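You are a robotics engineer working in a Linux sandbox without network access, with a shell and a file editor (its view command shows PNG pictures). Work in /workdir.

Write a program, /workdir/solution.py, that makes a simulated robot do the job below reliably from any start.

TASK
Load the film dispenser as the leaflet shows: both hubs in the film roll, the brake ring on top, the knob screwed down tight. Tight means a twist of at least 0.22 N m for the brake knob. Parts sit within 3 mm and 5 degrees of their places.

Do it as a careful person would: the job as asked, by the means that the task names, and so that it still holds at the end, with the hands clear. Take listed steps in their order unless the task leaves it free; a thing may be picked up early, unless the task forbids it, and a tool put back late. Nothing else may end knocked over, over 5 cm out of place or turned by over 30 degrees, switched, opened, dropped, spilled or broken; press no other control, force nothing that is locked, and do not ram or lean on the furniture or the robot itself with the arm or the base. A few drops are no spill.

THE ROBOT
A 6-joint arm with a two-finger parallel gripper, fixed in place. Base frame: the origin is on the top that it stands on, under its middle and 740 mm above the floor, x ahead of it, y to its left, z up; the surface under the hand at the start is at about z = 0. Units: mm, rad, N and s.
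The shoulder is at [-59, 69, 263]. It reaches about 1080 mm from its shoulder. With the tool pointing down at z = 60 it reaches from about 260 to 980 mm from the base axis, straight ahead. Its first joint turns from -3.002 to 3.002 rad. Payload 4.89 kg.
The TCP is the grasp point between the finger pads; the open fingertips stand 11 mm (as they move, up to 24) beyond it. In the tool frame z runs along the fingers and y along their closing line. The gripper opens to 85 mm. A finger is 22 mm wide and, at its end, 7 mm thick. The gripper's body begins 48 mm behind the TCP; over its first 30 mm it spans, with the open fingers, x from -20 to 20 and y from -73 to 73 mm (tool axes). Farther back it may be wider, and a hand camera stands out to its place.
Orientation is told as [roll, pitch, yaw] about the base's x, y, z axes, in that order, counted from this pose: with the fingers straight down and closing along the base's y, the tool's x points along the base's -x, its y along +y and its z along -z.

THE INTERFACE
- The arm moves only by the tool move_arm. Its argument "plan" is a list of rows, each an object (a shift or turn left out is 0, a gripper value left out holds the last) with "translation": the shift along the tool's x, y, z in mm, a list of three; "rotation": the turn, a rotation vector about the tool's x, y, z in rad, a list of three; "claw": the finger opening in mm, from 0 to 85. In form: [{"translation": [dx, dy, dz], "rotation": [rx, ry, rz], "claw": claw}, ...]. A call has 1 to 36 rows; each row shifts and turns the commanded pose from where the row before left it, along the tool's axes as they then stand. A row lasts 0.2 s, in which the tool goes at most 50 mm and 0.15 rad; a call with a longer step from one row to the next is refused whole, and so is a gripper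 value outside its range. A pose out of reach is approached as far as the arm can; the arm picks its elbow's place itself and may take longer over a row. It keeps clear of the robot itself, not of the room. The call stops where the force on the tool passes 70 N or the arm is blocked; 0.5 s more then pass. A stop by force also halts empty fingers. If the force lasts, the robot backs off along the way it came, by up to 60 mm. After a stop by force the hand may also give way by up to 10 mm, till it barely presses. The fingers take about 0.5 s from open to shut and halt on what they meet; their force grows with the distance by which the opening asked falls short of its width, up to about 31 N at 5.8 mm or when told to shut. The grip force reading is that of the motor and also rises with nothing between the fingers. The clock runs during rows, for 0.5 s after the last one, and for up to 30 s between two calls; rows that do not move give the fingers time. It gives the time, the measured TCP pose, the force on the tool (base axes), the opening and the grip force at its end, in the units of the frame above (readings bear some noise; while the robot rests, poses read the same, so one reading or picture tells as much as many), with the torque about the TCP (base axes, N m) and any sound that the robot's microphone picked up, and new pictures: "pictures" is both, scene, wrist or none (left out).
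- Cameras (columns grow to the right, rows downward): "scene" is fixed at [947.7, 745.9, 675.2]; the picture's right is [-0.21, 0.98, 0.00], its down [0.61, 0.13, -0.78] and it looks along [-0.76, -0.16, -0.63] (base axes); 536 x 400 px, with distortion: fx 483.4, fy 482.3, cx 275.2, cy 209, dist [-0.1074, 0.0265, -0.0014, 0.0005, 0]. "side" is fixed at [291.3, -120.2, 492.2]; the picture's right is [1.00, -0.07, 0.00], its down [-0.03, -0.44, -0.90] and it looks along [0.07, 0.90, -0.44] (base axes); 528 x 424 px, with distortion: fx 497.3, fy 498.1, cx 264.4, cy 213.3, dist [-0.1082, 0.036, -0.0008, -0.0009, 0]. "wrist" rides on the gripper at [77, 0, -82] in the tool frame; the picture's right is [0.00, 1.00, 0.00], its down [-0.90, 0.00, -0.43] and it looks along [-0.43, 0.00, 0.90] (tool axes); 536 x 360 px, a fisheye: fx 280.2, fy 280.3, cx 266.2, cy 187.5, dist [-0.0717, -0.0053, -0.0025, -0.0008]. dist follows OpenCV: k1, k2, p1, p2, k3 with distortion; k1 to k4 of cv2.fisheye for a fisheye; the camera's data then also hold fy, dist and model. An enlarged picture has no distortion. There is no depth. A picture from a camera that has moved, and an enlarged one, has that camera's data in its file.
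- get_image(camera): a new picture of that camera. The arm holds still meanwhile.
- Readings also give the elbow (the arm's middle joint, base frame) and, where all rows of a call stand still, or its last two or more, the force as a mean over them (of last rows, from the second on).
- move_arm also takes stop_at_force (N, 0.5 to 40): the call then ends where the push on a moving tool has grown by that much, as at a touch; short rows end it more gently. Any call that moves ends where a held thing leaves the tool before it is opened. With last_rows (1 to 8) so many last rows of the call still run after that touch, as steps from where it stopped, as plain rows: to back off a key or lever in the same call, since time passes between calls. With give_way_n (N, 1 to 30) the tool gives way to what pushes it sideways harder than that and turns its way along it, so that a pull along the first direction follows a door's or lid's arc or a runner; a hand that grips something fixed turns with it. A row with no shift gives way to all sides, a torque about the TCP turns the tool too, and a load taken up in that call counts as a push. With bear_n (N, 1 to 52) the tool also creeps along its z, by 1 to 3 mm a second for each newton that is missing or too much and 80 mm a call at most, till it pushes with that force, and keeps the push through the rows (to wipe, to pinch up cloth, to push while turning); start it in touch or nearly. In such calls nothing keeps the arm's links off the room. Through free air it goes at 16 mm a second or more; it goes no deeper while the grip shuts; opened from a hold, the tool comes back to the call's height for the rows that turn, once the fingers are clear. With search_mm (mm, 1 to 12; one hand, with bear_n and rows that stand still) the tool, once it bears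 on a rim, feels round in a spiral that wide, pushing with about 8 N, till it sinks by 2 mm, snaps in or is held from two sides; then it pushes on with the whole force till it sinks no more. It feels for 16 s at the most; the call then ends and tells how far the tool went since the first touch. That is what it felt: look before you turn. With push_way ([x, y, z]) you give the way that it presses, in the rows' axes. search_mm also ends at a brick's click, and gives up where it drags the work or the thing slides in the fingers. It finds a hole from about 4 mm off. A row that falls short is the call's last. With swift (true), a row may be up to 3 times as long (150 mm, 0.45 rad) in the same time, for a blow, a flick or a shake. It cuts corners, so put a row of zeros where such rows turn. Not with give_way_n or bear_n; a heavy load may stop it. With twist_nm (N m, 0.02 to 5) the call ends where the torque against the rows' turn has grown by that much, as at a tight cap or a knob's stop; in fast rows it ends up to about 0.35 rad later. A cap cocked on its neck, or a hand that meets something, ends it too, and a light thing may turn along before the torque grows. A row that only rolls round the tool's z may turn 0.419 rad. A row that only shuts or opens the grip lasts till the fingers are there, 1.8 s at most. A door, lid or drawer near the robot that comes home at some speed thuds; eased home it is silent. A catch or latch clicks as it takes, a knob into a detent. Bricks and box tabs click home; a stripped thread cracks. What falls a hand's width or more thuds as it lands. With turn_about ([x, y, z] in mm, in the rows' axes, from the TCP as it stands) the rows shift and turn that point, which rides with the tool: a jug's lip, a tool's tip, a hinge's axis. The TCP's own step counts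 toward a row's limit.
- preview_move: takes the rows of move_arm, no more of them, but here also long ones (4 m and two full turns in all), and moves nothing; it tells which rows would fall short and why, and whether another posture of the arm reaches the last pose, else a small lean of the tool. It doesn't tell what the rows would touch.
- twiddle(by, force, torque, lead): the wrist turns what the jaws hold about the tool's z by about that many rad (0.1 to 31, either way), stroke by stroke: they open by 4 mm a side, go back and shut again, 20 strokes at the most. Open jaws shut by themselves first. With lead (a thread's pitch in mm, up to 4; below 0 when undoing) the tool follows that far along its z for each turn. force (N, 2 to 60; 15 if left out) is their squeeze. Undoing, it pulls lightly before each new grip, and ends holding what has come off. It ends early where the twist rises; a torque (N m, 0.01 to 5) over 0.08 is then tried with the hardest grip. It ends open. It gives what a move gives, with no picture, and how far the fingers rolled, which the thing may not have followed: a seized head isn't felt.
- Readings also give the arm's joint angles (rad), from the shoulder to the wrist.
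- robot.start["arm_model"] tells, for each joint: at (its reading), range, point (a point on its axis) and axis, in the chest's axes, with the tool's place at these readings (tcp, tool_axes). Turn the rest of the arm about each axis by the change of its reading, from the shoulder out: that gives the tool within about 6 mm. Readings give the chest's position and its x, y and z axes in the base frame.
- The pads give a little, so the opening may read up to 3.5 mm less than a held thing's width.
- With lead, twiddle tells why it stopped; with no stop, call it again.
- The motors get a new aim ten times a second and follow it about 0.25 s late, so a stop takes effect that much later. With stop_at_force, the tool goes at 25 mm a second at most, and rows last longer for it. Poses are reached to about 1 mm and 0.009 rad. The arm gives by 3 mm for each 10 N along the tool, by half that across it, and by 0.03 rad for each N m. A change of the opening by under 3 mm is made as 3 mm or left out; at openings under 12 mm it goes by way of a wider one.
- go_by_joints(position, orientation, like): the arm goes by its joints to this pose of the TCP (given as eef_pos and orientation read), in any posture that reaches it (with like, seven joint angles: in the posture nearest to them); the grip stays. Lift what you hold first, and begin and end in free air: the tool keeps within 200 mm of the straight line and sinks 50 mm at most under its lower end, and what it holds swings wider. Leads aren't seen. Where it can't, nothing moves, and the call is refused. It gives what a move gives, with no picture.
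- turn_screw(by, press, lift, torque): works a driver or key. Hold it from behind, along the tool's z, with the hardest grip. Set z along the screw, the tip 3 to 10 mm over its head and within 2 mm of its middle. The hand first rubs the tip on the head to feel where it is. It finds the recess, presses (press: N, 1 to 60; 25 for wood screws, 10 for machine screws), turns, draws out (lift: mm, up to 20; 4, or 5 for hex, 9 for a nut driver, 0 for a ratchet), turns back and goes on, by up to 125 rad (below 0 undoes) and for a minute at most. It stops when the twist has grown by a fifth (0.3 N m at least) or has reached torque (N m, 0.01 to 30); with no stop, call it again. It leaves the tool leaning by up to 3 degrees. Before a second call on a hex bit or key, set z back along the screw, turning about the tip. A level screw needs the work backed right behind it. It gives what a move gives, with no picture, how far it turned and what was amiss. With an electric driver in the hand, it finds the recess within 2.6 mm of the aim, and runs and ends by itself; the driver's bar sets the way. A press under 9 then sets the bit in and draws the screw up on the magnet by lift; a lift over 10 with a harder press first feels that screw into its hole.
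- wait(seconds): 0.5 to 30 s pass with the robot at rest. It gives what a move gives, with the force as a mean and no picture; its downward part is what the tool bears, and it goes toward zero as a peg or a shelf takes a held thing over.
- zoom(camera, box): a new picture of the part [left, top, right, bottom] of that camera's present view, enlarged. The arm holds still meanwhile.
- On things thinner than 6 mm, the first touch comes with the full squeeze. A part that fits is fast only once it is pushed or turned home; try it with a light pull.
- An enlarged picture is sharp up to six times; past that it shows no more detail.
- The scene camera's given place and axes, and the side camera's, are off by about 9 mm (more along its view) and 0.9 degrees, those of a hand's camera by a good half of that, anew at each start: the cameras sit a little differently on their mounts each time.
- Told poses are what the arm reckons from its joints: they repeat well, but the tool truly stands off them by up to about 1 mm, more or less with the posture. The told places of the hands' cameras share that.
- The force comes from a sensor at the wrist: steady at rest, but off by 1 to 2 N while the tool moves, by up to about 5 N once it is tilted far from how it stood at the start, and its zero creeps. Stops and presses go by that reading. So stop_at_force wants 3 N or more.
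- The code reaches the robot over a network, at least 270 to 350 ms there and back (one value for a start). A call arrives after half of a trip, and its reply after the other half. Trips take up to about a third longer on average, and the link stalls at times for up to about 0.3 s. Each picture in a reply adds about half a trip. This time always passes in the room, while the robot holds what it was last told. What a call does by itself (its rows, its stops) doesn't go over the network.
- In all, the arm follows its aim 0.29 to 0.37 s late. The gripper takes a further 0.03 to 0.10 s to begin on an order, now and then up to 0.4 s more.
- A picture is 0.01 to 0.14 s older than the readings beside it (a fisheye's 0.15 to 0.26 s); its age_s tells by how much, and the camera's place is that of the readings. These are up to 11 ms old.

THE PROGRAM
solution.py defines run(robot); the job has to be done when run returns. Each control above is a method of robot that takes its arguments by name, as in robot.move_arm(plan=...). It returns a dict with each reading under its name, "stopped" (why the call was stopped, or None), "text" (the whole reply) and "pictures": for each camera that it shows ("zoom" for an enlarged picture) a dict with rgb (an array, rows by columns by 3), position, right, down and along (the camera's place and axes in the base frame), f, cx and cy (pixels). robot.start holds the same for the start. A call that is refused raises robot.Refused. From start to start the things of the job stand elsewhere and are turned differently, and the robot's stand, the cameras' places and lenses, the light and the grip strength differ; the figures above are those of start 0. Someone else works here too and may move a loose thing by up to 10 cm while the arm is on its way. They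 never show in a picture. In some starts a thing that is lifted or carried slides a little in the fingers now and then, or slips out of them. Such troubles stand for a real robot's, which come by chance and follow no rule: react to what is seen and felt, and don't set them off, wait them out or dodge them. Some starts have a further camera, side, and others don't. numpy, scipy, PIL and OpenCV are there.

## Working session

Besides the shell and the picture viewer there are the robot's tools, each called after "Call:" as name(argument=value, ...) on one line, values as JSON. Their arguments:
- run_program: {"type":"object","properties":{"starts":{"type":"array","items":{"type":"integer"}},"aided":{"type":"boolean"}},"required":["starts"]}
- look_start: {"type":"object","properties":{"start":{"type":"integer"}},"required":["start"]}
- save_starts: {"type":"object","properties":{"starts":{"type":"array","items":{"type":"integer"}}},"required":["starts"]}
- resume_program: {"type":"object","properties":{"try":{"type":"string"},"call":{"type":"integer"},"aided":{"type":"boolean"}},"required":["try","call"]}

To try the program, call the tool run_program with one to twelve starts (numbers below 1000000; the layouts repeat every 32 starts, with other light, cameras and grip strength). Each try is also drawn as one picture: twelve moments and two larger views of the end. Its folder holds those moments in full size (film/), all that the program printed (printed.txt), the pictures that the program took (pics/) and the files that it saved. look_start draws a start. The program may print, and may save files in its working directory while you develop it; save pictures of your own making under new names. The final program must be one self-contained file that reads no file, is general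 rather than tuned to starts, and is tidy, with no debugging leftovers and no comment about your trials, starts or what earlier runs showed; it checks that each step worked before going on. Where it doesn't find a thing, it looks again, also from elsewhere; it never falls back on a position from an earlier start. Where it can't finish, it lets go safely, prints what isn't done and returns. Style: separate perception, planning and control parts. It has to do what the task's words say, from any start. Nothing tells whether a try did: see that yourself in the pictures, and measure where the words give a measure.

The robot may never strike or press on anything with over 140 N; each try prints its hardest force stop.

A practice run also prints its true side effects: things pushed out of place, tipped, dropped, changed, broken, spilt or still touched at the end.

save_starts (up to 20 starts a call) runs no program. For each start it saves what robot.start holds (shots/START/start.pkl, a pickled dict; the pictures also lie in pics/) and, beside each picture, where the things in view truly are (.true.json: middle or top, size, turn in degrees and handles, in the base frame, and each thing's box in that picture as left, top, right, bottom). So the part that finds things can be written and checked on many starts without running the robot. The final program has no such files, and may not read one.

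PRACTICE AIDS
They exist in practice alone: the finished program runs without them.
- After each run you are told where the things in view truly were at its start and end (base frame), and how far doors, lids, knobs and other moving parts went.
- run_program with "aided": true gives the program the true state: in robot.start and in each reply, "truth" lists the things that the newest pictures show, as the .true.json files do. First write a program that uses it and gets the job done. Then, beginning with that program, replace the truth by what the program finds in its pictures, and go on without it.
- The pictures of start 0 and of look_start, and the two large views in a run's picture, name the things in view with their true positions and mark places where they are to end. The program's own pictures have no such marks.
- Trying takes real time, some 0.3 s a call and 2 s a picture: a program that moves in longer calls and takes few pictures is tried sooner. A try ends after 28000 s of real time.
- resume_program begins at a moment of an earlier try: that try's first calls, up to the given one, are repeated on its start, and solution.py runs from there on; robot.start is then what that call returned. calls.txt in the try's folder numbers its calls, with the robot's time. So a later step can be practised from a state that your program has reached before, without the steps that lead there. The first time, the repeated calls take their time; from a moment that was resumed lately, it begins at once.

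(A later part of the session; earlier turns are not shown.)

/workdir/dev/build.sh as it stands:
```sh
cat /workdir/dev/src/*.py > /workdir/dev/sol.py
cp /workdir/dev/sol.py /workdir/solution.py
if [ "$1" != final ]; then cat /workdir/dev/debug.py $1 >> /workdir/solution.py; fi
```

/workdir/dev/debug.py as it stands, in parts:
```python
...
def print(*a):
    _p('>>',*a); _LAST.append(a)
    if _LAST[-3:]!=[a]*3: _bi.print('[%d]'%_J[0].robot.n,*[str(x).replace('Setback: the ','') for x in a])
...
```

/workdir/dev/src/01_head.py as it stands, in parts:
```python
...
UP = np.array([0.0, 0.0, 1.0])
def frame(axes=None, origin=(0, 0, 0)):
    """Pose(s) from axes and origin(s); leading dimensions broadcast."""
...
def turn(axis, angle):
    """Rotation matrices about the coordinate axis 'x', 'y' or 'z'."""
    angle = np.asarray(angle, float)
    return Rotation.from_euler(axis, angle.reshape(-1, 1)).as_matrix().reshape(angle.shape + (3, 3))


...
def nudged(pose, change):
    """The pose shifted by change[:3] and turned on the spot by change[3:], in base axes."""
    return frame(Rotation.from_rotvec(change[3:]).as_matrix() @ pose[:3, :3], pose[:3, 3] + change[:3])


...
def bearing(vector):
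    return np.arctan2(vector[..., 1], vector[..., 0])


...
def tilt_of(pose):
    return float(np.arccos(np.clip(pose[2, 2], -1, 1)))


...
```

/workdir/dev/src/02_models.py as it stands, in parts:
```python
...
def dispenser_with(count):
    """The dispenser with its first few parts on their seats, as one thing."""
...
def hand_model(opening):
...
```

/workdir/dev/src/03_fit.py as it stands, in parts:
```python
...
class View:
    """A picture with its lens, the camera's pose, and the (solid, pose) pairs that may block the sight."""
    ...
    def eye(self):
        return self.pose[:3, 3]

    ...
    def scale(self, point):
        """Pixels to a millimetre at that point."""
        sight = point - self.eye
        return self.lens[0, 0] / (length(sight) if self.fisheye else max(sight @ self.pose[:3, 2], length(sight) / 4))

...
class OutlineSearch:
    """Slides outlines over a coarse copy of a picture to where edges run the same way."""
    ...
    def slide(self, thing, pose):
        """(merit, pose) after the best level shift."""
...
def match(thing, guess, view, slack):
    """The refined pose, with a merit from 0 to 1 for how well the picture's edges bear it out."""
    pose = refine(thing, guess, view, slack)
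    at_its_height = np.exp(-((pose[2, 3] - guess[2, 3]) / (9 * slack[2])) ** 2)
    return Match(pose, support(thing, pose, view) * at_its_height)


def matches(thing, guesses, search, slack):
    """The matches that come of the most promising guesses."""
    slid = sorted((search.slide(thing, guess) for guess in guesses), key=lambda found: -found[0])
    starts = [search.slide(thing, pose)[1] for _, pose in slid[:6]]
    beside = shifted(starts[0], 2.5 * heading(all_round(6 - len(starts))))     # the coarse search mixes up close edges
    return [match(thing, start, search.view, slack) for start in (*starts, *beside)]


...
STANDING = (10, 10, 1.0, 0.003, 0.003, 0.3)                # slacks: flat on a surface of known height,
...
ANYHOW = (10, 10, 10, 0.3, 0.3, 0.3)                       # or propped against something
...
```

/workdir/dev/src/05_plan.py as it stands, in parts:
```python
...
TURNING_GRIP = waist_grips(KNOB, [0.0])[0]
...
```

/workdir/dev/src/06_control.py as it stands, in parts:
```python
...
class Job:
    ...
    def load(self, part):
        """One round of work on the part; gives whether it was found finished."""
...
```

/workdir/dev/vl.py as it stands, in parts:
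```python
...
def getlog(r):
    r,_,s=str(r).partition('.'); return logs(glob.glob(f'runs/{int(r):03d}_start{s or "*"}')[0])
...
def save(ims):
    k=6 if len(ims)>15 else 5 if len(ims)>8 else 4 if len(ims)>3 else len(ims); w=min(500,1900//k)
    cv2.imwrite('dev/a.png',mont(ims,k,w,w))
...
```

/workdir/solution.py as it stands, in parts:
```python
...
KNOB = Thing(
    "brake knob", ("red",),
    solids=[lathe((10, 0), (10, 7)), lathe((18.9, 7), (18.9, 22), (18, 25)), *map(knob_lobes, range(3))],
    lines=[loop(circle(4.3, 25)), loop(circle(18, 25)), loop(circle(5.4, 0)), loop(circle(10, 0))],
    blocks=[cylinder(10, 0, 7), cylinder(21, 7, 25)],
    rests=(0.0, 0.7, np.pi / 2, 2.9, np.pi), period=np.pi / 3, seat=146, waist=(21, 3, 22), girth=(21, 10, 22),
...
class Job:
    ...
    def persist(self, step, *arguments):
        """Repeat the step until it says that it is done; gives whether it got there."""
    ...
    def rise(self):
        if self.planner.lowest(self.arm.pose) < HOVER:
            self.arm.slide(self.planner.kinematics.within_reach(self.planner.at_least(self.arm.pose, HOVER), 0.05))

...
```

View /workdir/runs/031_start20924/film.png

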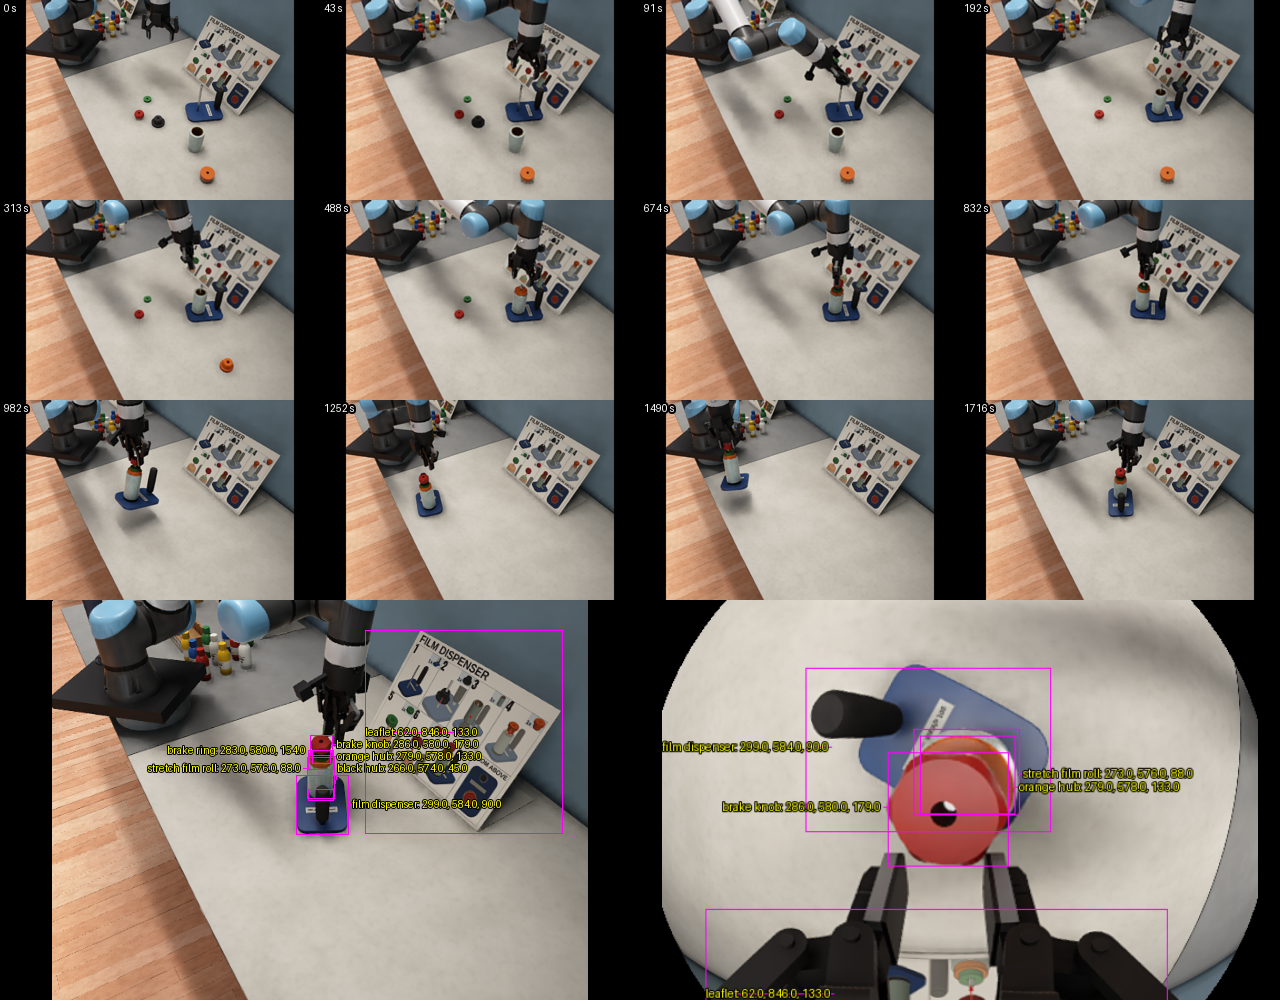

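```bash
cd /workdir && awk '$2>590 && $2<850' runs/031_start20924/calls.txt | awk '{printf "%s:%d:%s ",$1,$2,substr($4,1,3)}'; echo; ls runs/031_start20924/pics | grep png | sed -n 120,215p | tr '\n' ' '; cat runs/031_start20924/pics/150_*.json; cat dev/x_prev.py dev/x_tip.py dev/x_tight.py dev/mont.py
```

```text
327:590:mov 328:591:pre 329:593:mov 330:593:zoo 331:594:zoo 332:595:pre 333:597:mov 334:597:pre 335:600:mov 336:601:get 337:607:mov 338:607:zoo 339:609:mov 340:612:mov 341:612:zoo 342:616:mov 343:618:mov 344:618:pre 345:627:mov 346:629:mov 347:630:zoo 348:632:mov 349:632:zoo 350:634:mov 351:635:mov 352:638:mov 353:639:mov 354:641:mov 355:642:mov 356:642:pre 357:645:mov 358:646:zoo 359:647:mov 360:648:zoo 361:650:mov 362:651:mov 363:653:mov 364:655:mov 365:657:mov 366:658:mov 367:658:pre 368:661:mov 369:661:zoo 370:663:mov 371:664:zoo 372:666:mov 373:667:mov 374:669:mov 375:671:mov 376:672:mov 377:673:mov 378:675:mov 379:675:pre 380:677:mov 381:677:zoo 382:678:zoo 383:679:pre 384:681:mov 385:682:pre 386:684:mov 387:684:zoo 388:685:mov 389:689:mov 390:689:zoo 391:698:mov 392:699:mov 393:699:pre 394:701:mov 395:702:zoo 396:703:zoo 397:705:mov 398:706:zoo 399:707:mov 400:708:pre 401:710:mov 402:710:zoo 403:712:mov 404:712:zoo 405:714:mov 406:716:mov 407:718:mov 408:719:mov 409:721:mov 410:722:mov 411:724:mov 412:724:pre 413:726:mov 414:727:zoo 415:727:zoo 416:728:pre 417:731:mov 418:731:pre 419:733:mov 420:733:zoo 421:735:mov 422:738:mov 423:739:zoo 424:742:mov 425:744:mov 426:744:pre 427:746:mov 428:747:zoo 429:747:zoo 430:749:get 431:749:zoo 432:750:pre 433:753:mov 434:753:get 435:754:zoo 436:755:zoo 437:756:pre 438:758:mov 439:759:zoo 440:761:mov 441:762:pre 442:766:mov 443:766:zoo 444:768:mov 445:769:zoo 446:771:mov 447:771:pre 448:773:mov 449:773:zoo 450:775:mov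 451:775:zoo 452:777:mov 453:779:mov 454:781:mov 455:783:mov 456:784:mov 457:786:mov 458:786:pre 459:789:mov 460:790:zoo 461:791:mov 462:792:zoo 463:794:mov 464:795:mov 465:798:mov 466:799:mov 467:801:mov 468:802:mov 469:803:mov 470:805:mov 471:805:pre 472:807:mov 473:807:zoo 474:808:zoo 475:809:pre 476:811:mov 477:812:pre 478:813:mov 479:814:zoo 480:815:mov 481:819:mov 482:819:zoo 483:823:mov 484:824:mov 485:825:pre 486:827:mov 487:827:zoo 488:829:mov 489:830:zoo 490:832:mov 491:832:pre 492:834:mov 493:835:zoo 494:836:mov 495:837:zoo 496:839:mov 497:841:mov 498:843:mov 499:844:mov 500:846:mov 501:847:mov 502:848:mov 503:849:pre 
171_zoom.png 172_wrist.png 173_zoom.png 179_wrist.png 181_zoom.png 190_wrist.png 191_zoom.png 197_wrist.png 199_zoom.png 202_zoom.png 210_zoom.png 211_zoom.png 212_zoom.png 213_wrist.png 214_zoom.png 220_wrist.png 222_zoom.png 231_wrist.png 232_zoom.png 236_wrist.png 238_zoom.png 242_zoom.png 247_wrist.png 254_wrist.png 255_zoom.png 256_zoom.png 257_zoom.png 260_zoom.png 265_wrist.png 267_zoom.png 270_zoom.png 276_wrist.png 282_wrist.png 283_zoom.png 287_wrist.png 290_zoom.png 293_zoom.png 300_zoom.png 302_zoom.png 318_zoom.png 319_zoom.png 324_wrist.png 326_zoom.png 329_zoom.png 339_zoom.png 340_zoom.png 341_zoom.png 342_wrist.png 343_zoom.png 348_wrist.png 351_zoom.png 354_zoom.png 359_zoom.png 361_zoom.png 376_zoom.png 377_zoom.png 382_wrist.png 384_zoom.png 388_zoom.png 394_zoom.png 396_zoom.png 406_zoom.png 408_zoom.png 417_zoom.png 419_zoom.png 430_zoom.png 431_zoom.png 436_zoom.png 439_zoom.png 444_zoom.png 445_zoom.png 447_zoom.png 452_zoom.png 454_zoom.png 464_zoom.png 465_zoom.png 470_zoom.png 473_zoom.png 478_zoom.png 479_zoom.png 481_wrist.png 482_zoom.png 485_wrist.png 486_zoom.png 487_zoom.png 490_zoom.png 494_zoom.png 496_zoom.png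 500_zoom.png 502_zoom.png 512_zoom.png 514_zoom.png 525_zoom.png 526_zoom.png 531_zoom.png 534_zoom.png 
def _main(job):
    r=job.robot._r; kin=job.planner.kinematics; rng=np.random.default_rng(0); out=[]; shown=set()
    a0=bearing(job.arm.pose[:3,3]-kin.shoulder)
    while len(out)<400:
        a=rng.uniform(-.8,2.4)*np.sign(a0); rad=rng.uniform(230,820); ps=rng.uniform(-1,1)
        T=frame(tool_axes(a+ps,rng.uniform(-.9,.9)),(60+rad*np.cos(a),rad*np.sin(a),rng.uniform(30,420)))
        j,s,l=kin.solve(T[None])
        if s[0]<.06 or j[0,1]<-.5: continue
        g=job.planner.gaps(T[None],l,85)[:,0]
        if not -50<g[4]<25 or g[:4].min()<25: continue
        poses=np.array([job.arm.pose]+[frame(tool_axes(b+ps*u-a0*(1-u),0),(60+750*np.cos(b),750*np.sin(b),150)) for u in np.linspace(0,1,8) for b in [a0+(a-a0)*u]]+[T])
        rep=r.preview_move(plan=job.arm.rows(poses[1:]))
        out.append((T,j[0],l[0],g,len(poses)-1,rep['text']))
    _pk.dump(out,open('prev.pkl','wb'))

_pick0=Planner.pick
_WANT={}
def _pick(s,part):
    if not _WANT:
        up=int(abs(_J[0].robot.start['eef_pos'][0]))%2
        print('MODE upside down' if up else 'MODE lying')
        _WANT.update({BLACK_HUB:[1.75,np.pi] if up else [1.75],ROLL:[np.pi/2],ORANGE_HUB:[1.22,2.8] if up else [1.22],RING:[] if up else [np.pi/2],KNOB:[np.pi/2,2.9] if up else [0.7]})
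    if _WANT[part]:
        rel=_WANT[part][0]; tilt=tilt_of(upright(part,s.room.places[part]))
        tool=s.best_pick(part,girth_grips(part),2*part.girth[0],rel,2 if np.sin(tilt)>.85 else 24)
        if tool is not None: return Pick(tool,2*part.girth[0],rel)
        print('cannot upset',part.name); _WANT[part].clear()
    return _pick0(s,part)
Planner.pick=_pick
_sd=Job.set_down
def _set(s,part):
    _sd(s,part)
    if _WANT[part]: print('UPSET',part.name,_WANT[part].pop(0))
Job.set_down=_set
_sd=Job.screw_down
def _screw(s):
    _sd(s); a=s.arm
    a.set_opening(0)
    for i in range(14):
        a.note(a.robot.move_arm(plan=[dict(rotation=[0,0,0.01]),{},{}],pictures='none')); print('   roll %.3f'%yaw_of(a.pose))
        if abs(a.torque[2])>0.3: break
    a.let_go()
Job.screw_down=_screw
import pickle,sys,cv2,numpy as np
def mont(ims,cols,w,h):
    rows=(len(ims)+cols-1)//cols
    M=np.zeros((rows*h,cols*w,3),np.uint8)
    for i,im in enumerate(ims):
        s=min(w/im.shape[1],h/im.shape[0]); im=cv2.resize(im,None,fx=s,fy=s,interpolation=cv2.INTER_AREA if s<1 else cv2.INTER_CUBIC)[:h,:w]
        M[i//cols*h:i//cols*h+im.shape[0],i%cols*w:i%cols*w+im.shape[1]]=im
    return M
if __name__=='__main__':
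    cam=sys.argv[1]; ims=[]
    for s in map(int,sys.argv[2:]):
        d=pickle.load(open(f'shots/{s}/start.pkl','rb'))
        if cam not in d['pictures']: continue
        im=d['pictures'][cam]['rgb'][:,:,::-1].copy()
        cv2.putText(im,str(s),(5,25),0,0.9,(0,255,255),2); ims.append(im)
    cv2.imwrite(f'dev/m_{cam}.png',mont(ims,4,500,375))cat: 'runs/031_start20924/pics/150_*.json': No such file or directory
```

```bash
cd /workdir && cat > dev/vp.py <<'E'
import sys,glob,cv2; sys.path.insert(0,'dev')
from vl import save
r,s=sys.argv[1].split('.'); ims=[]
for i in sys.argv[2].split(','):
    im=cv2.imread(glob.glob(f'runs/{int(r):03d}_start{s}*/pics/{int(i):03d}_*.png')[0]); cv2.putText(im,i,(5,30),0,1,(0,255,255),2); ims.append(im)
save(ims)
E
python dev/vp.py 31.20924 384,388,394,396,406,408,417,419,430,431,436,439,444,445,447,454,464,465; cat runs/031_start20924/pics/396_zoom.json; cat dev/x_drop.py
```

```text
{"position": [379.5, 750.1, 291.6], "right": [-0.0011, -1.0, -0.0046], "down": [-0.8979, -0.0011, 0.4402], "along": [-0.4402, 0.0046, -0.8979], "f": 672.5, "cx": 316.1, "cy": 61.7, "age_s": 0.187}
_DROPPED=set(); _ih=Eyes.in_hand
def _in(s,load):
    job=_J[0]
    if load.part not in _DROPPED:
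        _DROPPED.add(load.part); rng=np.random.default_rng(int(abs(job.arm.pose[0,3])*100))
        spot=point_of(job.room.places[job.room.stack],(rng.uniform(-35,35),rng.uniform(35,55),0))
        if load.part is ROLL: spot=next(job.room.free_spots(ROLL,job.planner.kinematics.shoulder))[0]; job.arm.slide(shifted(job.arm.pose,spot-job.room.spindle)); job.arm.slide(shifted(job.arm.pose,-140*UP)@frame(turn('y',0.7))); job.arm.let_go(); job.arm.pause(2); raise Setback('TEST DROP roll')
        job.arm.slide(shifted(job.arm.pose,spot-job.room.spindle)); job.arm.let_go()
        raise Setback('TEST DROP '+load.part.name)
    return _ih(s,load)
Eyes.in_hand=_in
```

View /workdir/dev/a.png

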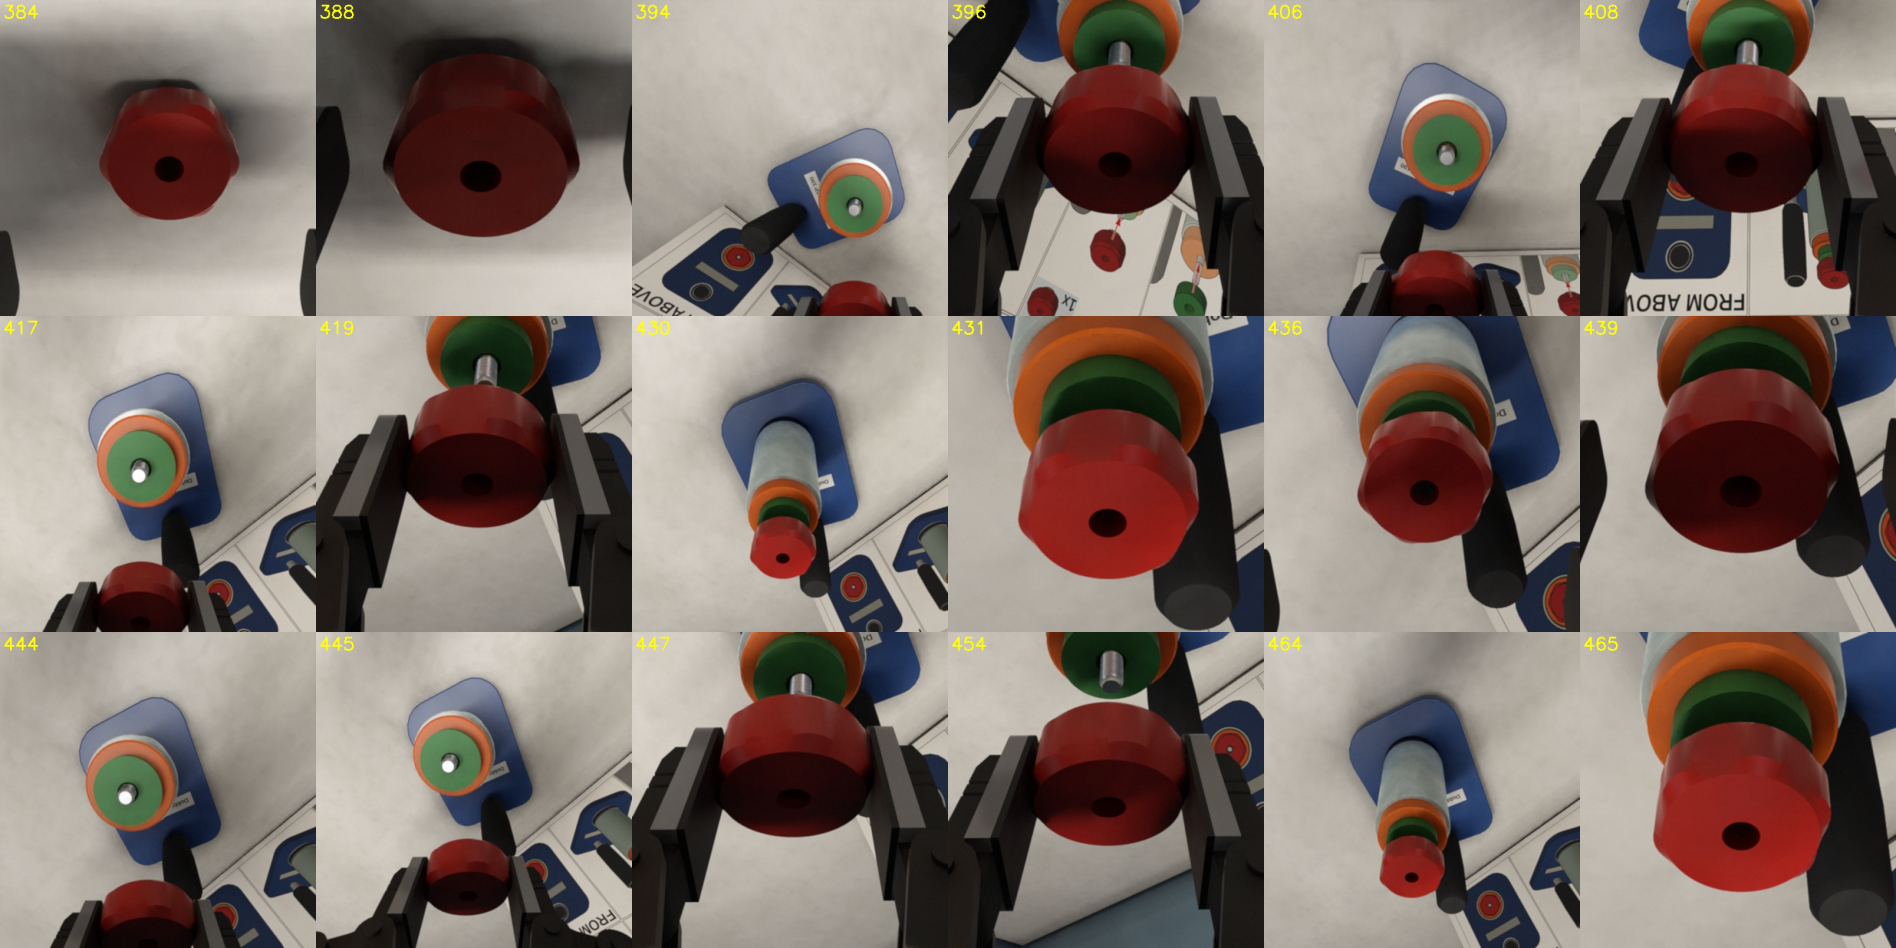

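```bash
cd /workdir && cp solution.py dev/final_031.py && cat > dev/x_knob.py <<'E'
ATTEMPTS=8
def _main(job):
    job.room.loaded=4
    job.rise()
    if all(job.persist(step) for step in (job.find_leaflet, job.calibrate)):
        job.persist(job.load,KNOB)
    job.persist(job.withdraw); print('loaded',job.room.loaded)
E
bash dev/build.sh dev/x_knob.py; for d in runs/029_* runs/030_*; do awk '/THREAD brake knob/{f=1} f&&/in_hand|^#/{print} /SCREW_DOWN/{exit}' $d/debug.txt | tail -4 | awk '/in_hand/{print} END{print}' | cut -c1-140; done
```

```text
 in_hand brake knob log 44 m 0.88 [185.7 598.6 183.4] t0.1 slid [-0. 1.2 -0.2] y 0.2 [-0.3 -0.1 0. ] 0.1s
#185 move 8 t312 [185.5 600. 181.8] F [-0.6, -0.3, -0.2] Tz -0.01 w 40.8 g 30.0 stopped in row 7 FORCE
 in_hand brake knob log 51 m 0.88 [ 327.3 -244.5 182.8] t0.1 slid [ 0.4 -0.5 -0.2] y -0.5 [-0.2 -0.2 0. ] 0.1s
#203 move 8 t333 [ 326.1 -243.8 180.9] F [-0.4, -0.1, 0.8] Tz 0.0 w 41.2 g 42.3 stopped in row 8 FORCE
 in_hand brake knob log 60 m 0.87 [643.7 82. 182.4] t0.4 slid [-0.1 0.3 0.3] y 0.6 [-0.2 0.1 0. ] 0.1s
#234 move 8 t380 [643.6 82.7 182. ] F [-0.2, -0.2, 1.0] Tz 0.01 w 41.4 g 28.0 stopped in row 7 FORCE
 in_hand brake knob log 59 m 0.89 [924.6 108.9 182.7] t0.2 slid [ 0.4 -0.8 0.4] y 0.1 [-0.4 -0.2 0. ] 0.1s
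#243 move 8 t416 [923.1 107.6 180.8] F [-1.1, -0.5, 0.6] Tz 0.01 w 40.3 g 40.8 stopped in row 8 FORCE
 in_hand brake knob log 44 m 0.91 [209.2 489.9 182.9] t0.2 slid [0.4 0.4 0.1] y 0.2 [-0.4 -0.2 0. ] 0.1s
#183 move 8 t301 [208.4 490.4 181.8] F [0.2, -0.2, 0.7] Tz 0.03 w 40.7 g 28.2 stopped in row 8 FORCE
 in_hand brake knob log 44 m 0.93 [276.9 758.1 183.1] t0.2 slid [-0.4 0.1 -0.3] y 0.0 [-0.1 -0. -0. ] 0.1s
#184 move 8 t307 [276.9 758.9 181.3] F [0.0, 0.3, 0.3] Tz 0.01 w 41.2 g 38.3 stopped in row 7 FORCE
 in_hand brake knob log 44 m 0.84 [ 234.8 -541.8 182.5] t0.2 slid [-0.2 0. 0.9] y 0.1 [-0.1 0.1 0. ] 0.1s
#215 move 8 t356 [ 234.6 -541.4 182. ] F [0.0, 1.2, 0.6] Tz 0.03 w 42.2 g 29.6 stopped in row 8 FORCE
 in_hand brake knob log 62 m 0.82 [876.7 248. 182.8] t0.3 slid [ 0.2 0.4 -0. ] y -0.2 [-0.1 -0.1 0. ] 0.1s
#222 move 8 t345 [877.7 247.9 182.2] F [0.1, 0.2, 1.1] Tz -0.01 w 41.6 g 30.1 stopped in row 7 FORCE
 in_hand brake knob log 48 m 0.85 [ 270.9 -415.3 183.6] t0.3 slid [-0.1 0.5 -0.1] y 0.2 [-0.1 -0.3 0. ] 0.1s
#195 move 8 t319 [ 271.8 -416. 181. ] F [-0.1, 0.6, 0.2] Tz 0.02 w 42.1 g 39.5 stopped in row 7 FORCE
 in_hand brake knob log 52 m 0.86 [ 58.4 537.5 183. ] t0.4 slid [0.3 0.3 0.2] y 0.2 [-0.4 -0.1 0. ] 0.1s
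#212 move 8 t339 [ 57.6 537.6 182.1] F [0.7, 0.2, 0.7] Tz 0.01 w 40.3 g 21.4 stopped in row 7 FORCE
 in_hand brake knob log 93 m 0.84 [331. 816. 183.1] t0.3 slid [-0.1 1.1 -0.4] y -0.2 [-0.3 -0. 0. ] 0.1s
#349 move 8 t574 [329.5 817.3 181.7] F [0.0, -0.8, 0.9] Tz 0.03 w 40.6 g 36.9 stopped in row 7 FORCE
 in_hand brake knob log 48 m 0.90 [ 414.9 -315.8 183.6] t0.2 slid [-0.1 0.9 0.1] y 0.4 [-0.3 0. 0. ] 0.1s
#197 move 8 t337 [ 416.1 -316. 182.4] F [-0.2, -0.4, 1.0] Tz 0.02 w 42.0 g 35.2 stopped in row 7 FORCE
 in_hand brake knob log 45 m 0.87 [ 313.8 -443.4 183.5] t0.5 slid [ 0.4 -0.1 -0.6] y 0.7 [-0.3 -0.1 0. ] 0.1s
#187 move 8 t308 [ 312.2 -443. 182.8] F [0.0, -1.2, 0.8] Tz 0.03 w 41.6 g 36.4 stopped in row 7 FORCE
 in_hand brake knob log 39 m 0.90 [489.2 738.3 182.7] t0.5 slid [ 0. -0.4 0.1] y -0.3 [-0.2 0. 0. ] 0.1s
#176 move 8 t282 [489.8 737.7 182.9] F [-0.5, 0.7, 0.7] Tz -0.01 w 41.2 g 38.5 stopped in row 7 FORCE
 in_hand brake knob log 50 m 0.81 [853. 315.6 182.9] t0.4 slid [ 0.2 0.1 -0.1] y 0.3 [-0.2 -0.1 0. ] 0.1s
#220 move 8 t363 [852.6 315.6 182.9] F [0.0, 0.1, 0.3] Tz -0.03 w 42.1 g 34.1 stopped in row 7 FORCE
 in_hand brake knob log 44 m 0.87 [ 467.9 -265.4 182.6] t0.1 slid [-0.2 0. 0.5] y 0.1 [-0.1 -0.1 -0. ] 0.1s
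#183 move 8 t284 [ 468.3 -265.7 182. ] F [0.1, -0.3, 1.1] Tz 0.03 w 41.9 g 22.2 stopped in row 7 FORCE
 in_hand brake knob log 67 m 0.91 [829.7 280.6 183.5] t0.6 slid [ 0.3 0.4 -0.3] y -0.1 [-0.3 0.2 0. ] 0.1s
#290 move 8 t487 [829.3 282.1 182. ] F [-3.2, 0.6, 1.5] Tz 0.01 w 41.3 g 22.1 stopped in row 7 FORCE
 in_hand brake knob log 51 m 0.84 [ 499.5 -255.2 183.2] t0.4 slid [-0.1 0. -0.1] y -0.0 [-0.4 -0.1 0. ] 0.1s
#225 move 8 t355 [ 500. -255.1 181.9] F [0.0, 0.4, 0.1] Tz 0.0 w 40.7 g 28.0 stopped in row 7 FORCE
 in_hand brake knob log 49 m 0.88 [363.2 805.1 182.6] t0.3 slid [ 0.2 0.5 -0.1] y -0.4 [-0.3 0.2 0. ] 0.1s
#201 move 8 t334 [362.8 805.5 181.3] F [0.4, 0.3, 0.8] Tz 0.01 w 40.8 g 34.1 stopped in row 7 FORCE
 in_hand brake knob log 57 m 0.88 [587.8 32.4 182.9] t0.5 slid [-0. -0.1 0.4] y 0.2 [-0.2 -0.2 0. ] 0.1s
#223 move 8 t354 [587.3 32.3 181.2] F [0.2, -0.2, -0.5] Tz -0.01 w 41.9 g 24.3 stopped in row 7 FORCE
 in_hand brake knob log 53 m 0.85 [ 653.5 -170.3 183.4] t0.2 slid [ 0.5 -0.8 0. ] y -0.2 [-0.2 -0.1 0. ] 0.1s
#230 move 8 t397 [ 653. -169.1 182.6] F [1.1, -0.6, 1.4] Tz 0.0 w 41.6 g 41.2 stopped in row 7 FORCE
 in_hand brake knob log 39 m 0.90 [729.3 25.1 183.5] t0.2 slid [ 0.1 0.1 -0. ] y -0.2 [-0.1 0.1 0. ] 0.1s
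#176 move 8 t291 [729.2 26. 181.6] F [0.4, 0.1, 0.9] Tz 0.0 w 41.7 g 39.0 stopped in row 7 FORCE
 in_hand brake knob log 38 m 0.90 [327.9 748.7 183.4] t0.1 slid [-0.8 -0.3 -0.2] y 0.1 [ 0. -0.1 -0. ] 0.1s
#175 move 8 t301 [329.2 748.3 182. ] F [-0.1, 0.1, 0.9] Tz -0.01 w 41.4 g 41.5 stopped in row 7 FORCE
 in_hand brake knob log 45 m 0.88 [ 45.4 572.4 183.2] t0.4 slid [-0. 0.8 0.6] y 0.7 [-0.2 -0.1 0. ] 0.1s
#190 move 8 t317 [ 44.2 573. 183.1] F [0.5, 0.3, 0.9] Tz -0.01 w 41.2 g 35.1 stopped in row 8 FORCE
```

Call:
resume_program(try="031_start20924", call=331, aided=true)

```text
start 20924: the program crashed; ended at 594 s after 0 calls; force stops 0; side effects: none; picture: runs/032_start20924/film.png
truly, at the start (base frame, mm): film dispenser middle [291.0, 777.0, 80.0], turned 20.0 degrees; black hub middle [398.0, 598.0, 16.0], turned 140.0 degrees; stretch film roll middle [485.0, 765.0, 50.0], turned -61.0 degrees; orange hub middle [602.0, 825.0, 17.0], turned -76.0 degrees; brake ring middle [273.0, 515.0, 5.0], turned 144.0 degrees; brake knob middle [382.0, 511.0, 13.0], turned 136.0 degrees; leaflet middle [62.0, 846.0, 133.0], turned 46.0 degrees
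truly, at the end (base frame, mm): film dispenser middle [291.0, 777.0, 80.0], turned 20.0 degrees; black hub middle [300.0, 751.0, 30.0], turned 152.0 degrees; stretch film roll middle [300.0, 752.0, 74.0], turned 154.0 degrees; orange hub middle [300.0, 751.0, 119.0], turned -81.0 degrees; brake ring middle [300.0, 751.0, 141.0], turned 116.0 degrees; brake knob middle [382.0, 511.0, 13.0], turned 136.0 degrees; leaflet middle [62.0, 846.0, 133.0], turned 46.0 degrees
Traceback (most recent call last):
  File "solution.py", line 1856, in run
    job=Job(_Rec(robot)); _J.append(job)
  File "solution.py", line 1389, in __init__
    self.eyes = Eyes(robot, self.arm, self.room)
                ~~~~^^^^^^^^^^^^^^^^^^^^^^^^^^^^
  File "solution.py", line 697, in __init__
    self.finder = View(robot.start["pictures"]["wrist"])
                       ~~~~~~~~~~~~~~~~~~~~~~~^^^^^^^^^
KeyError: 'wrist'
```

```bash
cd /workdir && python - <<'E'
import pickle,glob
d=pickle.load(open(sorted(glob.glob('shots/*/start.pkl'))[0],'rb'))
s=open('dev/x_knob.py').read()
s+=f'''_run=run
def run(robot):
    robot.start['pictures']={{c:robot.get_image(camera=c)['pictures'][c] for c in('scene','wrist')}}
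    if 'arm_model' not in robot.start: robot.start['arm_model']={d['arm_model']!r}
    if 'eef_pos' not in robot.start: robot.start.update({{k:v for k,v in robot.wait(seconds=.5).items() if k!='pictures'}})
    _run(robot)
'''
open('dev/x_knob.py','w').write(s)
E
bash dev/build.sh dev/x_knob.py
```

```text
(no output)
```

Call:
resume_program(try="031_start20924", call=331, aided=true)

```text
start 20924: the program ran to its end; ended at 885 s after 83 calls; force stops 0; side effects: none; picture: runs/033_start20924/film.png
truly, at the start (base frame, mm): film dispenser middle [291.0, 777.0, 80.0], turned 20.0 degrees; black hub middle [398.0, 598.0, 16.0], turned 140.0 degrees; stretch film roll middle [485.0, 765.0, 50.0], turned -61.0 degrees; orange hub middle [602.0, 825.0, 17.0], turned -76.0 degrees; brake ring middle [273.0, 515.0, 5.0], turned 144.0 degrees; brake knob middle [382.0, 511.0, 13.0], turned 136.0 degrees; leaflet middle [62.0, 846.0, 133.0], turned 46.0 degrees
truly, at the end (base frame, mm): film dispenser middle [291.0, 774.0, 80.0], turned 19.0 degrees; black hub middle [299.0, 749.0, 30.0], turned 151.0 degrees; stretch film roll middle [299.0, 749.0, 74.0], turned 153.0 degrees; orange hub middle [299.0, 748.0, 119.0], turned -82.0 degrees; brake ring middle [299.0, 748.0, 141.0], turned 115.0 degrees; brake knob middle [300.0, 748.0, 158.0], turned 175.0 degrees; leaflet middle [62.0, 846.0, 133.0], turned 46.0 degrees
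[40] brake knob left the fingers.
[81] loaded 5
[81] END t 883.5
```

```bash
cd /workdir && grep "calibrate" runs/033_start20924/debug.txt; grep -A14 "in_hand" runs/033_start20924/debug.txt | cut -c1-200; cat > dev/t.py <<'E'
import sys,json; sys.path.insert(0,'dev')
from vl import *
np.set_printoptions(precision=1,suppress=True,linewidth=200)
D='runs/031_start20924/pics/'
def pic(i,c='*'):
    f=glob.glob(D+f'{i:03d}_{c}.png')[0]; p=json.load(open(f[:-3]+'json')); p['rgb']=cv2.imread(f)[:,:,::-1]; return p
import re
c=[float(x) for x in re.findall(r'-?\d+\.\d*',[l for l in open('runs/033_start20924/debug.txt') if 'calibrate' in l][0])]
ME=nudged(np.eye(4),np.r_[c[:3],np.array(c[3:6])/1000])
e=getlog('33.20924')[0]; mount=np.linalg.inv(e['tool'])@View(e['pic']).told
S=[e for e in getlog('33.20924') if e['name']=='film dispenser'][3]['pose']; S=frame(turn('z',bearing(S[:3,0])),(300,751,0))
for i,k in ((388,'b'),(394,'d'),(396,'h'),(406,'d'),(408,'h'),(417,'d'),(419,'h'),(430,'d'),(431,'s'),(436,'s'),(439,'s'),(444,'d'),(447,'h'),(452,'d'),(454,'h'),(464,'d'),(465,'s'),(470,'s'),(473,'s')):
    v=View(pic(i),ME); T=v.told@np.linalg.inv(mount); v.blockers=[(s,T) for s in hand_model(41 if k in 'h' else 64).solids]
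    if k=='d':
        th=dispenser_with(4); s=OutlineSearch(v,25*v.scale(S[:3,3])); m=max(match(th,g,v,STANDING) for g in(S,s.slide(th,S)[1])); 
        if m.merit>.6: S=m.pose
    else:
        th=KNOB; base={'b':frame(origin=(382,511,0)),'h':T@np.linalg.inv(TURNING_GRIP),'s':frame(origin=S[:3,3]+156*UP)}[k]
        G=[base@frame(turn('y',b)@turn('z',a)) for a in np.arange(0,1,.26) for b in(-.2,0,.2)]
        m=max(matches(th,G,OutlineSearch(v,8*v.scale(base[:3,3])),ANYHOW))
    L=np.linalg.inv(T)@m.pose
    print(i,k,'m %.2f'%m.merit,m.pose[:3,3],'tilt %.1f'%np.degrees(tilt_of(m.pose)),'tool',T[:3,3],'lean %.1f'%np.degrees(np.arcsin(T[2,0])),*(['in tool',L[:3,3],np.degrees(L[:2,2])] if k!='d' else []))
E
python dev/t.py
```

```text
 calibrate [ 5.3 -0.5 9.5] [-11.2 4. 12.2] [300.4 750.7 0.1]
 in_hand brake knob log 19 m 0.85 [301.2 750.2 183.2] t0.2 slid [-0. 0.1 -0.2] y -0.4 [-0.3 0. 0. ] ERR [1.2 0.2 1.7] tilt 0 0.1s
#67 move 3 t700 [300.9 750. 196.6] F [-0.6, -0.1, 0.1] Tz 0.02 w 40.7 g 20.0
#68 move 3 t702 [301. 750.2 191.4] F [-0.4, -0.1, 0.4] Tz 0.01 w 40.7 g 19.7
#69 move 8 t704 [301.2 750.6 182.5] F [0.6, 0.0, 1.5] Tz 0.03 w 40.7 g 20.3 stopped in row 6 FORCE
SCREW_DOWN
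#70 move 1 t705 [301.2 750.5 182.5] F [2.8, 2.2, 0.3] Tz 0.04 w 40.7 g 19.9
#71 twid 0 t714 [299.5 749.4 181.9] F [-0.6, 0.1, 0.0] Tz 0.0 w 60.8 g 0.0 fingers rolled: 2.007 strokes: 2
#72 twid 0 t745 [300.3 749.7 182.1] F [0.1, -0.3, 0.3] Tz 0.0 w 60.8 g 0.1 fingers rolled: 6.004 strokes: 4
#73 twid 0 t790 [299.7 749.1 180.3] F [0.0, -0.5, 0.2] Tz 0.01 w 60.8 g 0.0 fingers rolled: 12.008 strokes: 5
#74 twid 0 t842 [300. 748.6 178.7] F [0.2, -0.2, 0.4] Tz 0.01 w 60.8 g 0.0 fingers rolled: 12.008 strokes: 5
#75 twid 0 t878 [300.3 748.3 178.2] F [0.1, -0.6, -0.1] Tz 0.01 w 60.8 g 0.0 fingers rolled: 5.76 strokes: 4 stopped: the twist at the wrist rose to the torque asked for
#76 move 2 t880 [300.1 748.3 202. ] F [-0.1, 0.1, -0.8] Tz 0.0 w 60.8 g 0.1
INSPECT_SPINDLE brake knob
#77 move 1 t881 [300.1 748.3 202.1] F [0.0, 0.2, -1.0] Tz 0.01 w 85.3 g 0.0
#79 move 4 t884 [265. 714.4 293.3] F [-0.2, -0.6, -0.9] Tz 0.01 w 85.3 g 0.1
388 b m 0.91 [381.2 511.1   2. ] tilt 0.2 tool [382.  511.4  30.2] lean -0.3 in tool [ 0.5 -0.5 28.2] [-0.5 -0.4]
394 d m 0.89 [301.  750.4   0.3] tilt 0.2 tool [250.7 750.9 210.3] lean -0.2
396 h m 0.91 [301.5 750.2 182.6] tilt 0.2 tool [301.1 750.1 210.9] lean -0.7 in tool [ 0.7  0.  28.3] [-0.8 -0.4]
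406 d m 0.85 [301.3 741.7   0.8] tilt 0.2 tool [267.8 783.9 210.9] lean -0.9
408 h m 0.90 [301.9 741.4 181.7] tilt 1.7 tool [301.5 741.9 210.5] lean -0.8 in tool [ 1.   0.3 28.8] [-2.  -1.5]
417 d m 0.90 [301.2 736.2   0.7] tilt 0.2 tool [299.2 785.7 209.3] lean -2.2
419 h m 0.89 [302.3 736.3 180.6] tilt 4.1 tool [301.8 736.4 209.9] lean -2.2 in tool [ 1.2  0.2 29.2] [-6.2 -1.1]
430 d m 0.76 [300.9 736.2   0.2] tilt 0.2 tool [301.5 685.  292.9] lean -17.0
431 s m 0.91 [301.3 735.  155.4] tilt 0.9 tool [301.5 685.  292.8] lean -16.9 in tool [ -7.8  -0.1 146. ] [-17.1  -0.6]
436 s m 0.93 [301.7 735.9 155.3] tilt 1.2 tool [302.1 735.  238.3] lean 0.5 in tool [-1.5 -0.3 82.9] [-0.4 -0.3]
439 s m 0.95 [302.  735.9 155.6] tilt 0.7 tool [301.9 736.1 184. ] lean 0.5 in tool [ 0.  -0.4 28.3] [-0.1  0.2]
444 d m 0.26 [315.  735.8   0.7] tilt 0.3 tool [301.9 784.5 209.7] lean -0.2
447 h m 0.84 [313.2 730.4 184. ] tilt 12.5 tool [313.1 736.5 210.1] lean 0.1 in tool [ 6.1 -0.2 26.2] [-12.3   0.7]
452 d m 0.56 [311.5 736.7  -0.1] tilt 0.2 tool [314.3 759.5 209. ] lean -12.7
454 h m 0.81 [312.5 736.9 182. ] tilt 0.2 tool [312.5 736.6 209.2] lean -12.3 in tool [ 5.6 -0.3 26.6] [-12.    0.8]
464 d m 0.78 [311.5 736.3   0. ] tilt 0.3 tool [312.7 684.4 292.8] lean -17.4
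465 s m 0.90 [312.  734.7 155.5] tilt 0.7 tool [312.9 684.5 292.7] lean -17.4 in tool [ -6.9   0.4 145.9] [-17.6  -0.3]
470 s m 0.92 [312.1 735.6 155.3] tilt 1.0 tool [312.8 735.1 238.5] lean 0.5 in tool [-1.3  0.6 83.2] [-0.3 -0.4]
473 s m 0.93 [312.5 735.5 155.1] tilt 0.6 tool [312.7 736.8 183.5] lean 0.6 in tool [ 1.   0.  28.4] [ 0.  -0.2]
```

```bash
cd /workdir && cat > dev/t.py <<'E'
import re,glob,numpy as np
np.set_printoptions(precision=1,suppress=True,linewidth=200)
num=lambda s:[float(x) for x in re.findall(r'-?\d+\.\d*',s)]
rest=[];tips=[];seen=[]
for f in sorted(glob.glob('runs/0[123]*/debug.txt')):
    z=off=None; hist=[]
    for l in open(f):
        if l.startswith('#') and '[' in l: z=num(l.split('[')[1].split(']')[0])[2]; hist.append(z)
        if ' in_hand' in l and 'None' not in l: off=z-num(l.split('[')[1].split(']')[0])[2]; name=l.split(' log')[0][9:]
        if l.startswith('PICK_UP'): off=None
        if l.startswith('SCREW_DOWN') and off: rest.append(z-off)
        if 'met the tip' in l: tips.append((f[5:-10],name,round(hist[-3]-off,1),round(hist[-2]-off,1)))
        if 'on_spindle brake knob' in l and 'None' not in l: seen.append(num(l.split('[')[1].split(']')[0])[2])
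print(len(rest),np.sort(rest)); print(*tips,sep='\n'); print(np.sort(seen))
E
python dev/t.py
```

```text
117 [153.1 153.2 153.4 153.4 153.5 153.6 153.7 153.7 153.7 153.8 153.8 153.8 153.8 153.8 153.9 153.9 153.9 153.9 153.9 153.9 154.  154.  154.  154.  154.  154.  154.  154.  154.  154.1 154.1 154.1 154.1
 154.1 154.2 154.2 154.2 154.2 154.2 154.2 154.2 154.2 154.2 154.2 154.2 154.3 154.3 154.3 154.3 154.3 154.3 154.3 154.3 154.3 154.3 154.4 154.4 154.4 154.4 154.4 154.4 154.4 154.4 154.4 154.4 154.5
 154.5 154.5 154.5 154.5 154.5 154.5 154.5 154.5 154.5 154.5 154.5 154.6 154.6 154.6 154.6 154.7 154.7 154.7 154.7 154.7 154.7 154.7 154.7 154.8 154.8 154.8 154.8 154.9 154.9 154.9 154.9 154.9 154.9
 154.9 155.  155.  155.  155.  155.1 155.1 155.1 155.1 155.2 155.2 155.2 155.2 155.3 155.3 155.4 155.5 155.6]
('010_start1', 'black hub', 162.4, 158.5)
('010_start1', 'black hub', 164.2, 158.4)
('010_start1', 'black hub', 163.2, 158.6)
('029_start20198', 'brake ring', 159.2, 158.9)
('030_start20660', 'black hub', 159.6, 158.8)
[145.9 146.1 146.2 146.2 146.2 146.2 146.3 146.3 146.4 146.4 146.4 146.4 146.4 146.4 146.4 146.5 146.5 146.5 146.5 146.6 146.6 146.6 146.6 146.6 146.6 146.6 146.7 146.7 146.7 146.7 146.7 146.7 146.8
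 146.8 146.8 146.8 146.8 146.8 146.8 146.8 146.8 146.8 146.8 146.9 146.9 146.9 146.9 146.9 146.9 146.9 146.9 146.9 146.9 146.9 146.9 146.9 147.  147.  147.  147.  147.  147.  147.  147.  147.  147.1
 147.1 147.1 147.1 147.1 147.1 147.1 147.1 147.1 147.1 147.2 147.2 147.2 147.2 147.2 147.2 147.2 147.2 147.2 147.3 147.3 147.3 147.3 147.3 147.3 147.3 147.3 147.3 147.3 147.3 147.3 147.3 147.4 147.4
 147.4 147.4 147.4 147.4 147.5 147.5 147.5 147.5 147.5 147.5 147.5 147.6 147.6 147.6 147.6 147.7 147.7 147.8 147.8 147.8 147.8 147.9 154.2 154.5 155.1 155.1 155.5]
```

```bash
cd /workdir && awk '$2>965 && $2<990' runs/031_start20924/calls.txt | tr '\n' ';'; cat > solution.py <<'E'
def run(robot):
    r=robot.wait(seconds=2); print(r['text'])
E
for d in runs/029_* runs/030_*; do awk '/^PICK_UP/{n=$2$3} /^#/{p2=p1; p1=$0} /^THREAD/{if(n){print n, p2, p1}; n=""}' $d/debug.txt; done | python -c "
import sys,re,collections,numpy as np
R=collections.defaultdict(list)
for l in sys.stdin:
    f=re.findall(r'F \[.*?, .*?, (.*?)\]',l); R[l.split()[0]].append(float(f[1])-float(f[0]))
for k,v in R.items(): print(k,len(v),np.round([np.min(v),np.mean(v),np.max(v)],1))"
```

```text
593 968.4 s move_arm;594 969.5 s move_arm;595 969.9 s preview_move;596 971.9 s move_arm;597 972.2 s zoom;598 973.0 s zoom;599 974.2 s get_image;600 974.9 s zoom;601 976.0 s preview_move;602 978.6 s move_arm;603 979.0 s get_image;604 979.6 s zoom;605 980.7 s zoom;606 981.8 s get_image;607 982.4 s preview_move;608 984.8 s move_arm;609 985.1 s get_image;610 985.7 s zoom;611 986.9 s zoom;612 988.1 s get_image;613 988.7 s preview_move;blackhub 26 [-2.2 -1.3 -0.1]
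filmroll 26 [-2.8 -1.8 -0.9]
orangehub 24 [-2.1 -1.1 -0.2]
brakering 25 [-1.5 -0.9 -0.1]
brakeknob 25 [-4.4 -1.2 -0.1]
```

Call:
resume_program(try="031_start20924", call=606)

```text
start 20924: the program ran to its end; ended at 981 s after 1 calls; force stops 0; side effects: none; picture: runs/034_start20924/film.png
truly, at the start (base frame, mm): film dispenser middle [291.0, 777.0, 80.0], turned 20.0 degrees; black hub middle [398.0, 598.0, 16.0], turned 140.0 degrees; stretch film roll middle [485.0, 765.0, 50.0], turned -61.0 degrees; orange hub middle [602.0, 825.0, 17.0], turned -76.0 degrees; brake ring middle [273.0, 515.0, 5.0], turned 144.0 degrees; brake knob middle [382.0, 511.0, 13.0], turned 136.0 degrees; leaflet middle [62.0, 846.0, 133.0], turned 46.0 degrees
truly, at the end (base frame, mm): film dispenser middle [302.0, 763.0, 80.0], turned 23.0 degrees; black hub middle [312.0, 737.0, 30.0], turned 169.0 degrees; stretch film roll middle [313.0, 737.0, 74.0], turned 173.0 degrees; orange hub middle [313.0, 737.0, 119.0], turned -62.0 degrees; brake ring middle [312.0, 738.0, 141.0], turned 151.0 degrees; brake knob middle [351.0, 544.0, 13.0], turned 69.0 degrees
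time_s: 980.8
eef_pos: [389.3, 517.8, 276.8]
orientation: [-0.01, -0.014, 2.62]
force: [-0.1, -0.1, -0.4]
mean force: [-0.06, -0.1, -0.39]
wrist_torque: [0.02, -0.03, 0.01]
grip_width: 29.2
gripper_force: 0.1
joint angles: [0.778, 0.321, 0.0, 1.637, 1.963, 1.555, -1.841]
elbow: [150.2, 99.0, 665.9]
chest position: [-0.0, -0.0, 263.1]
chest axes: [[1.0, 0.0, 0.0], [0.0, 1.0, 0.0], [0.0, 0.0, 1.0]]
```

```bash
cd /workdir && grep twiddle runs/030_start20429/calls.txt; cat > solution.py <<'E'
def run(robot):
    def show(tag,r): print(tag,r['eef_pos'],r['force'],r.get('mean force'),r['wrist_torque'],r['grip_width'],r['stopped'])
    show('open',robot.wait(seconds=1))
    show('grip',robot.move_arm(plan=[{'claw':29}],pictures='none'))
    show('up guarded',robot.move_arm(plan=[{'translation':[0,0,-4]}]*4,pictures='none',stop_at_force=4))
    show('wait',robot.wait(seconds=.5))
    show('up',robot.move_arm(plan=[{'translation':[0,0,-10]}]*2,pictures='none'))
    show('wait',robot.wait(seconds=.5))
    show('wait',robot.wait(seconds=1))
E
```

```text
178 290.8 s twiddle
179 319.7 s twiddle
180 364.2 s twiddle
181 417.0 s twiddle
182 453.9 s twiddle
```

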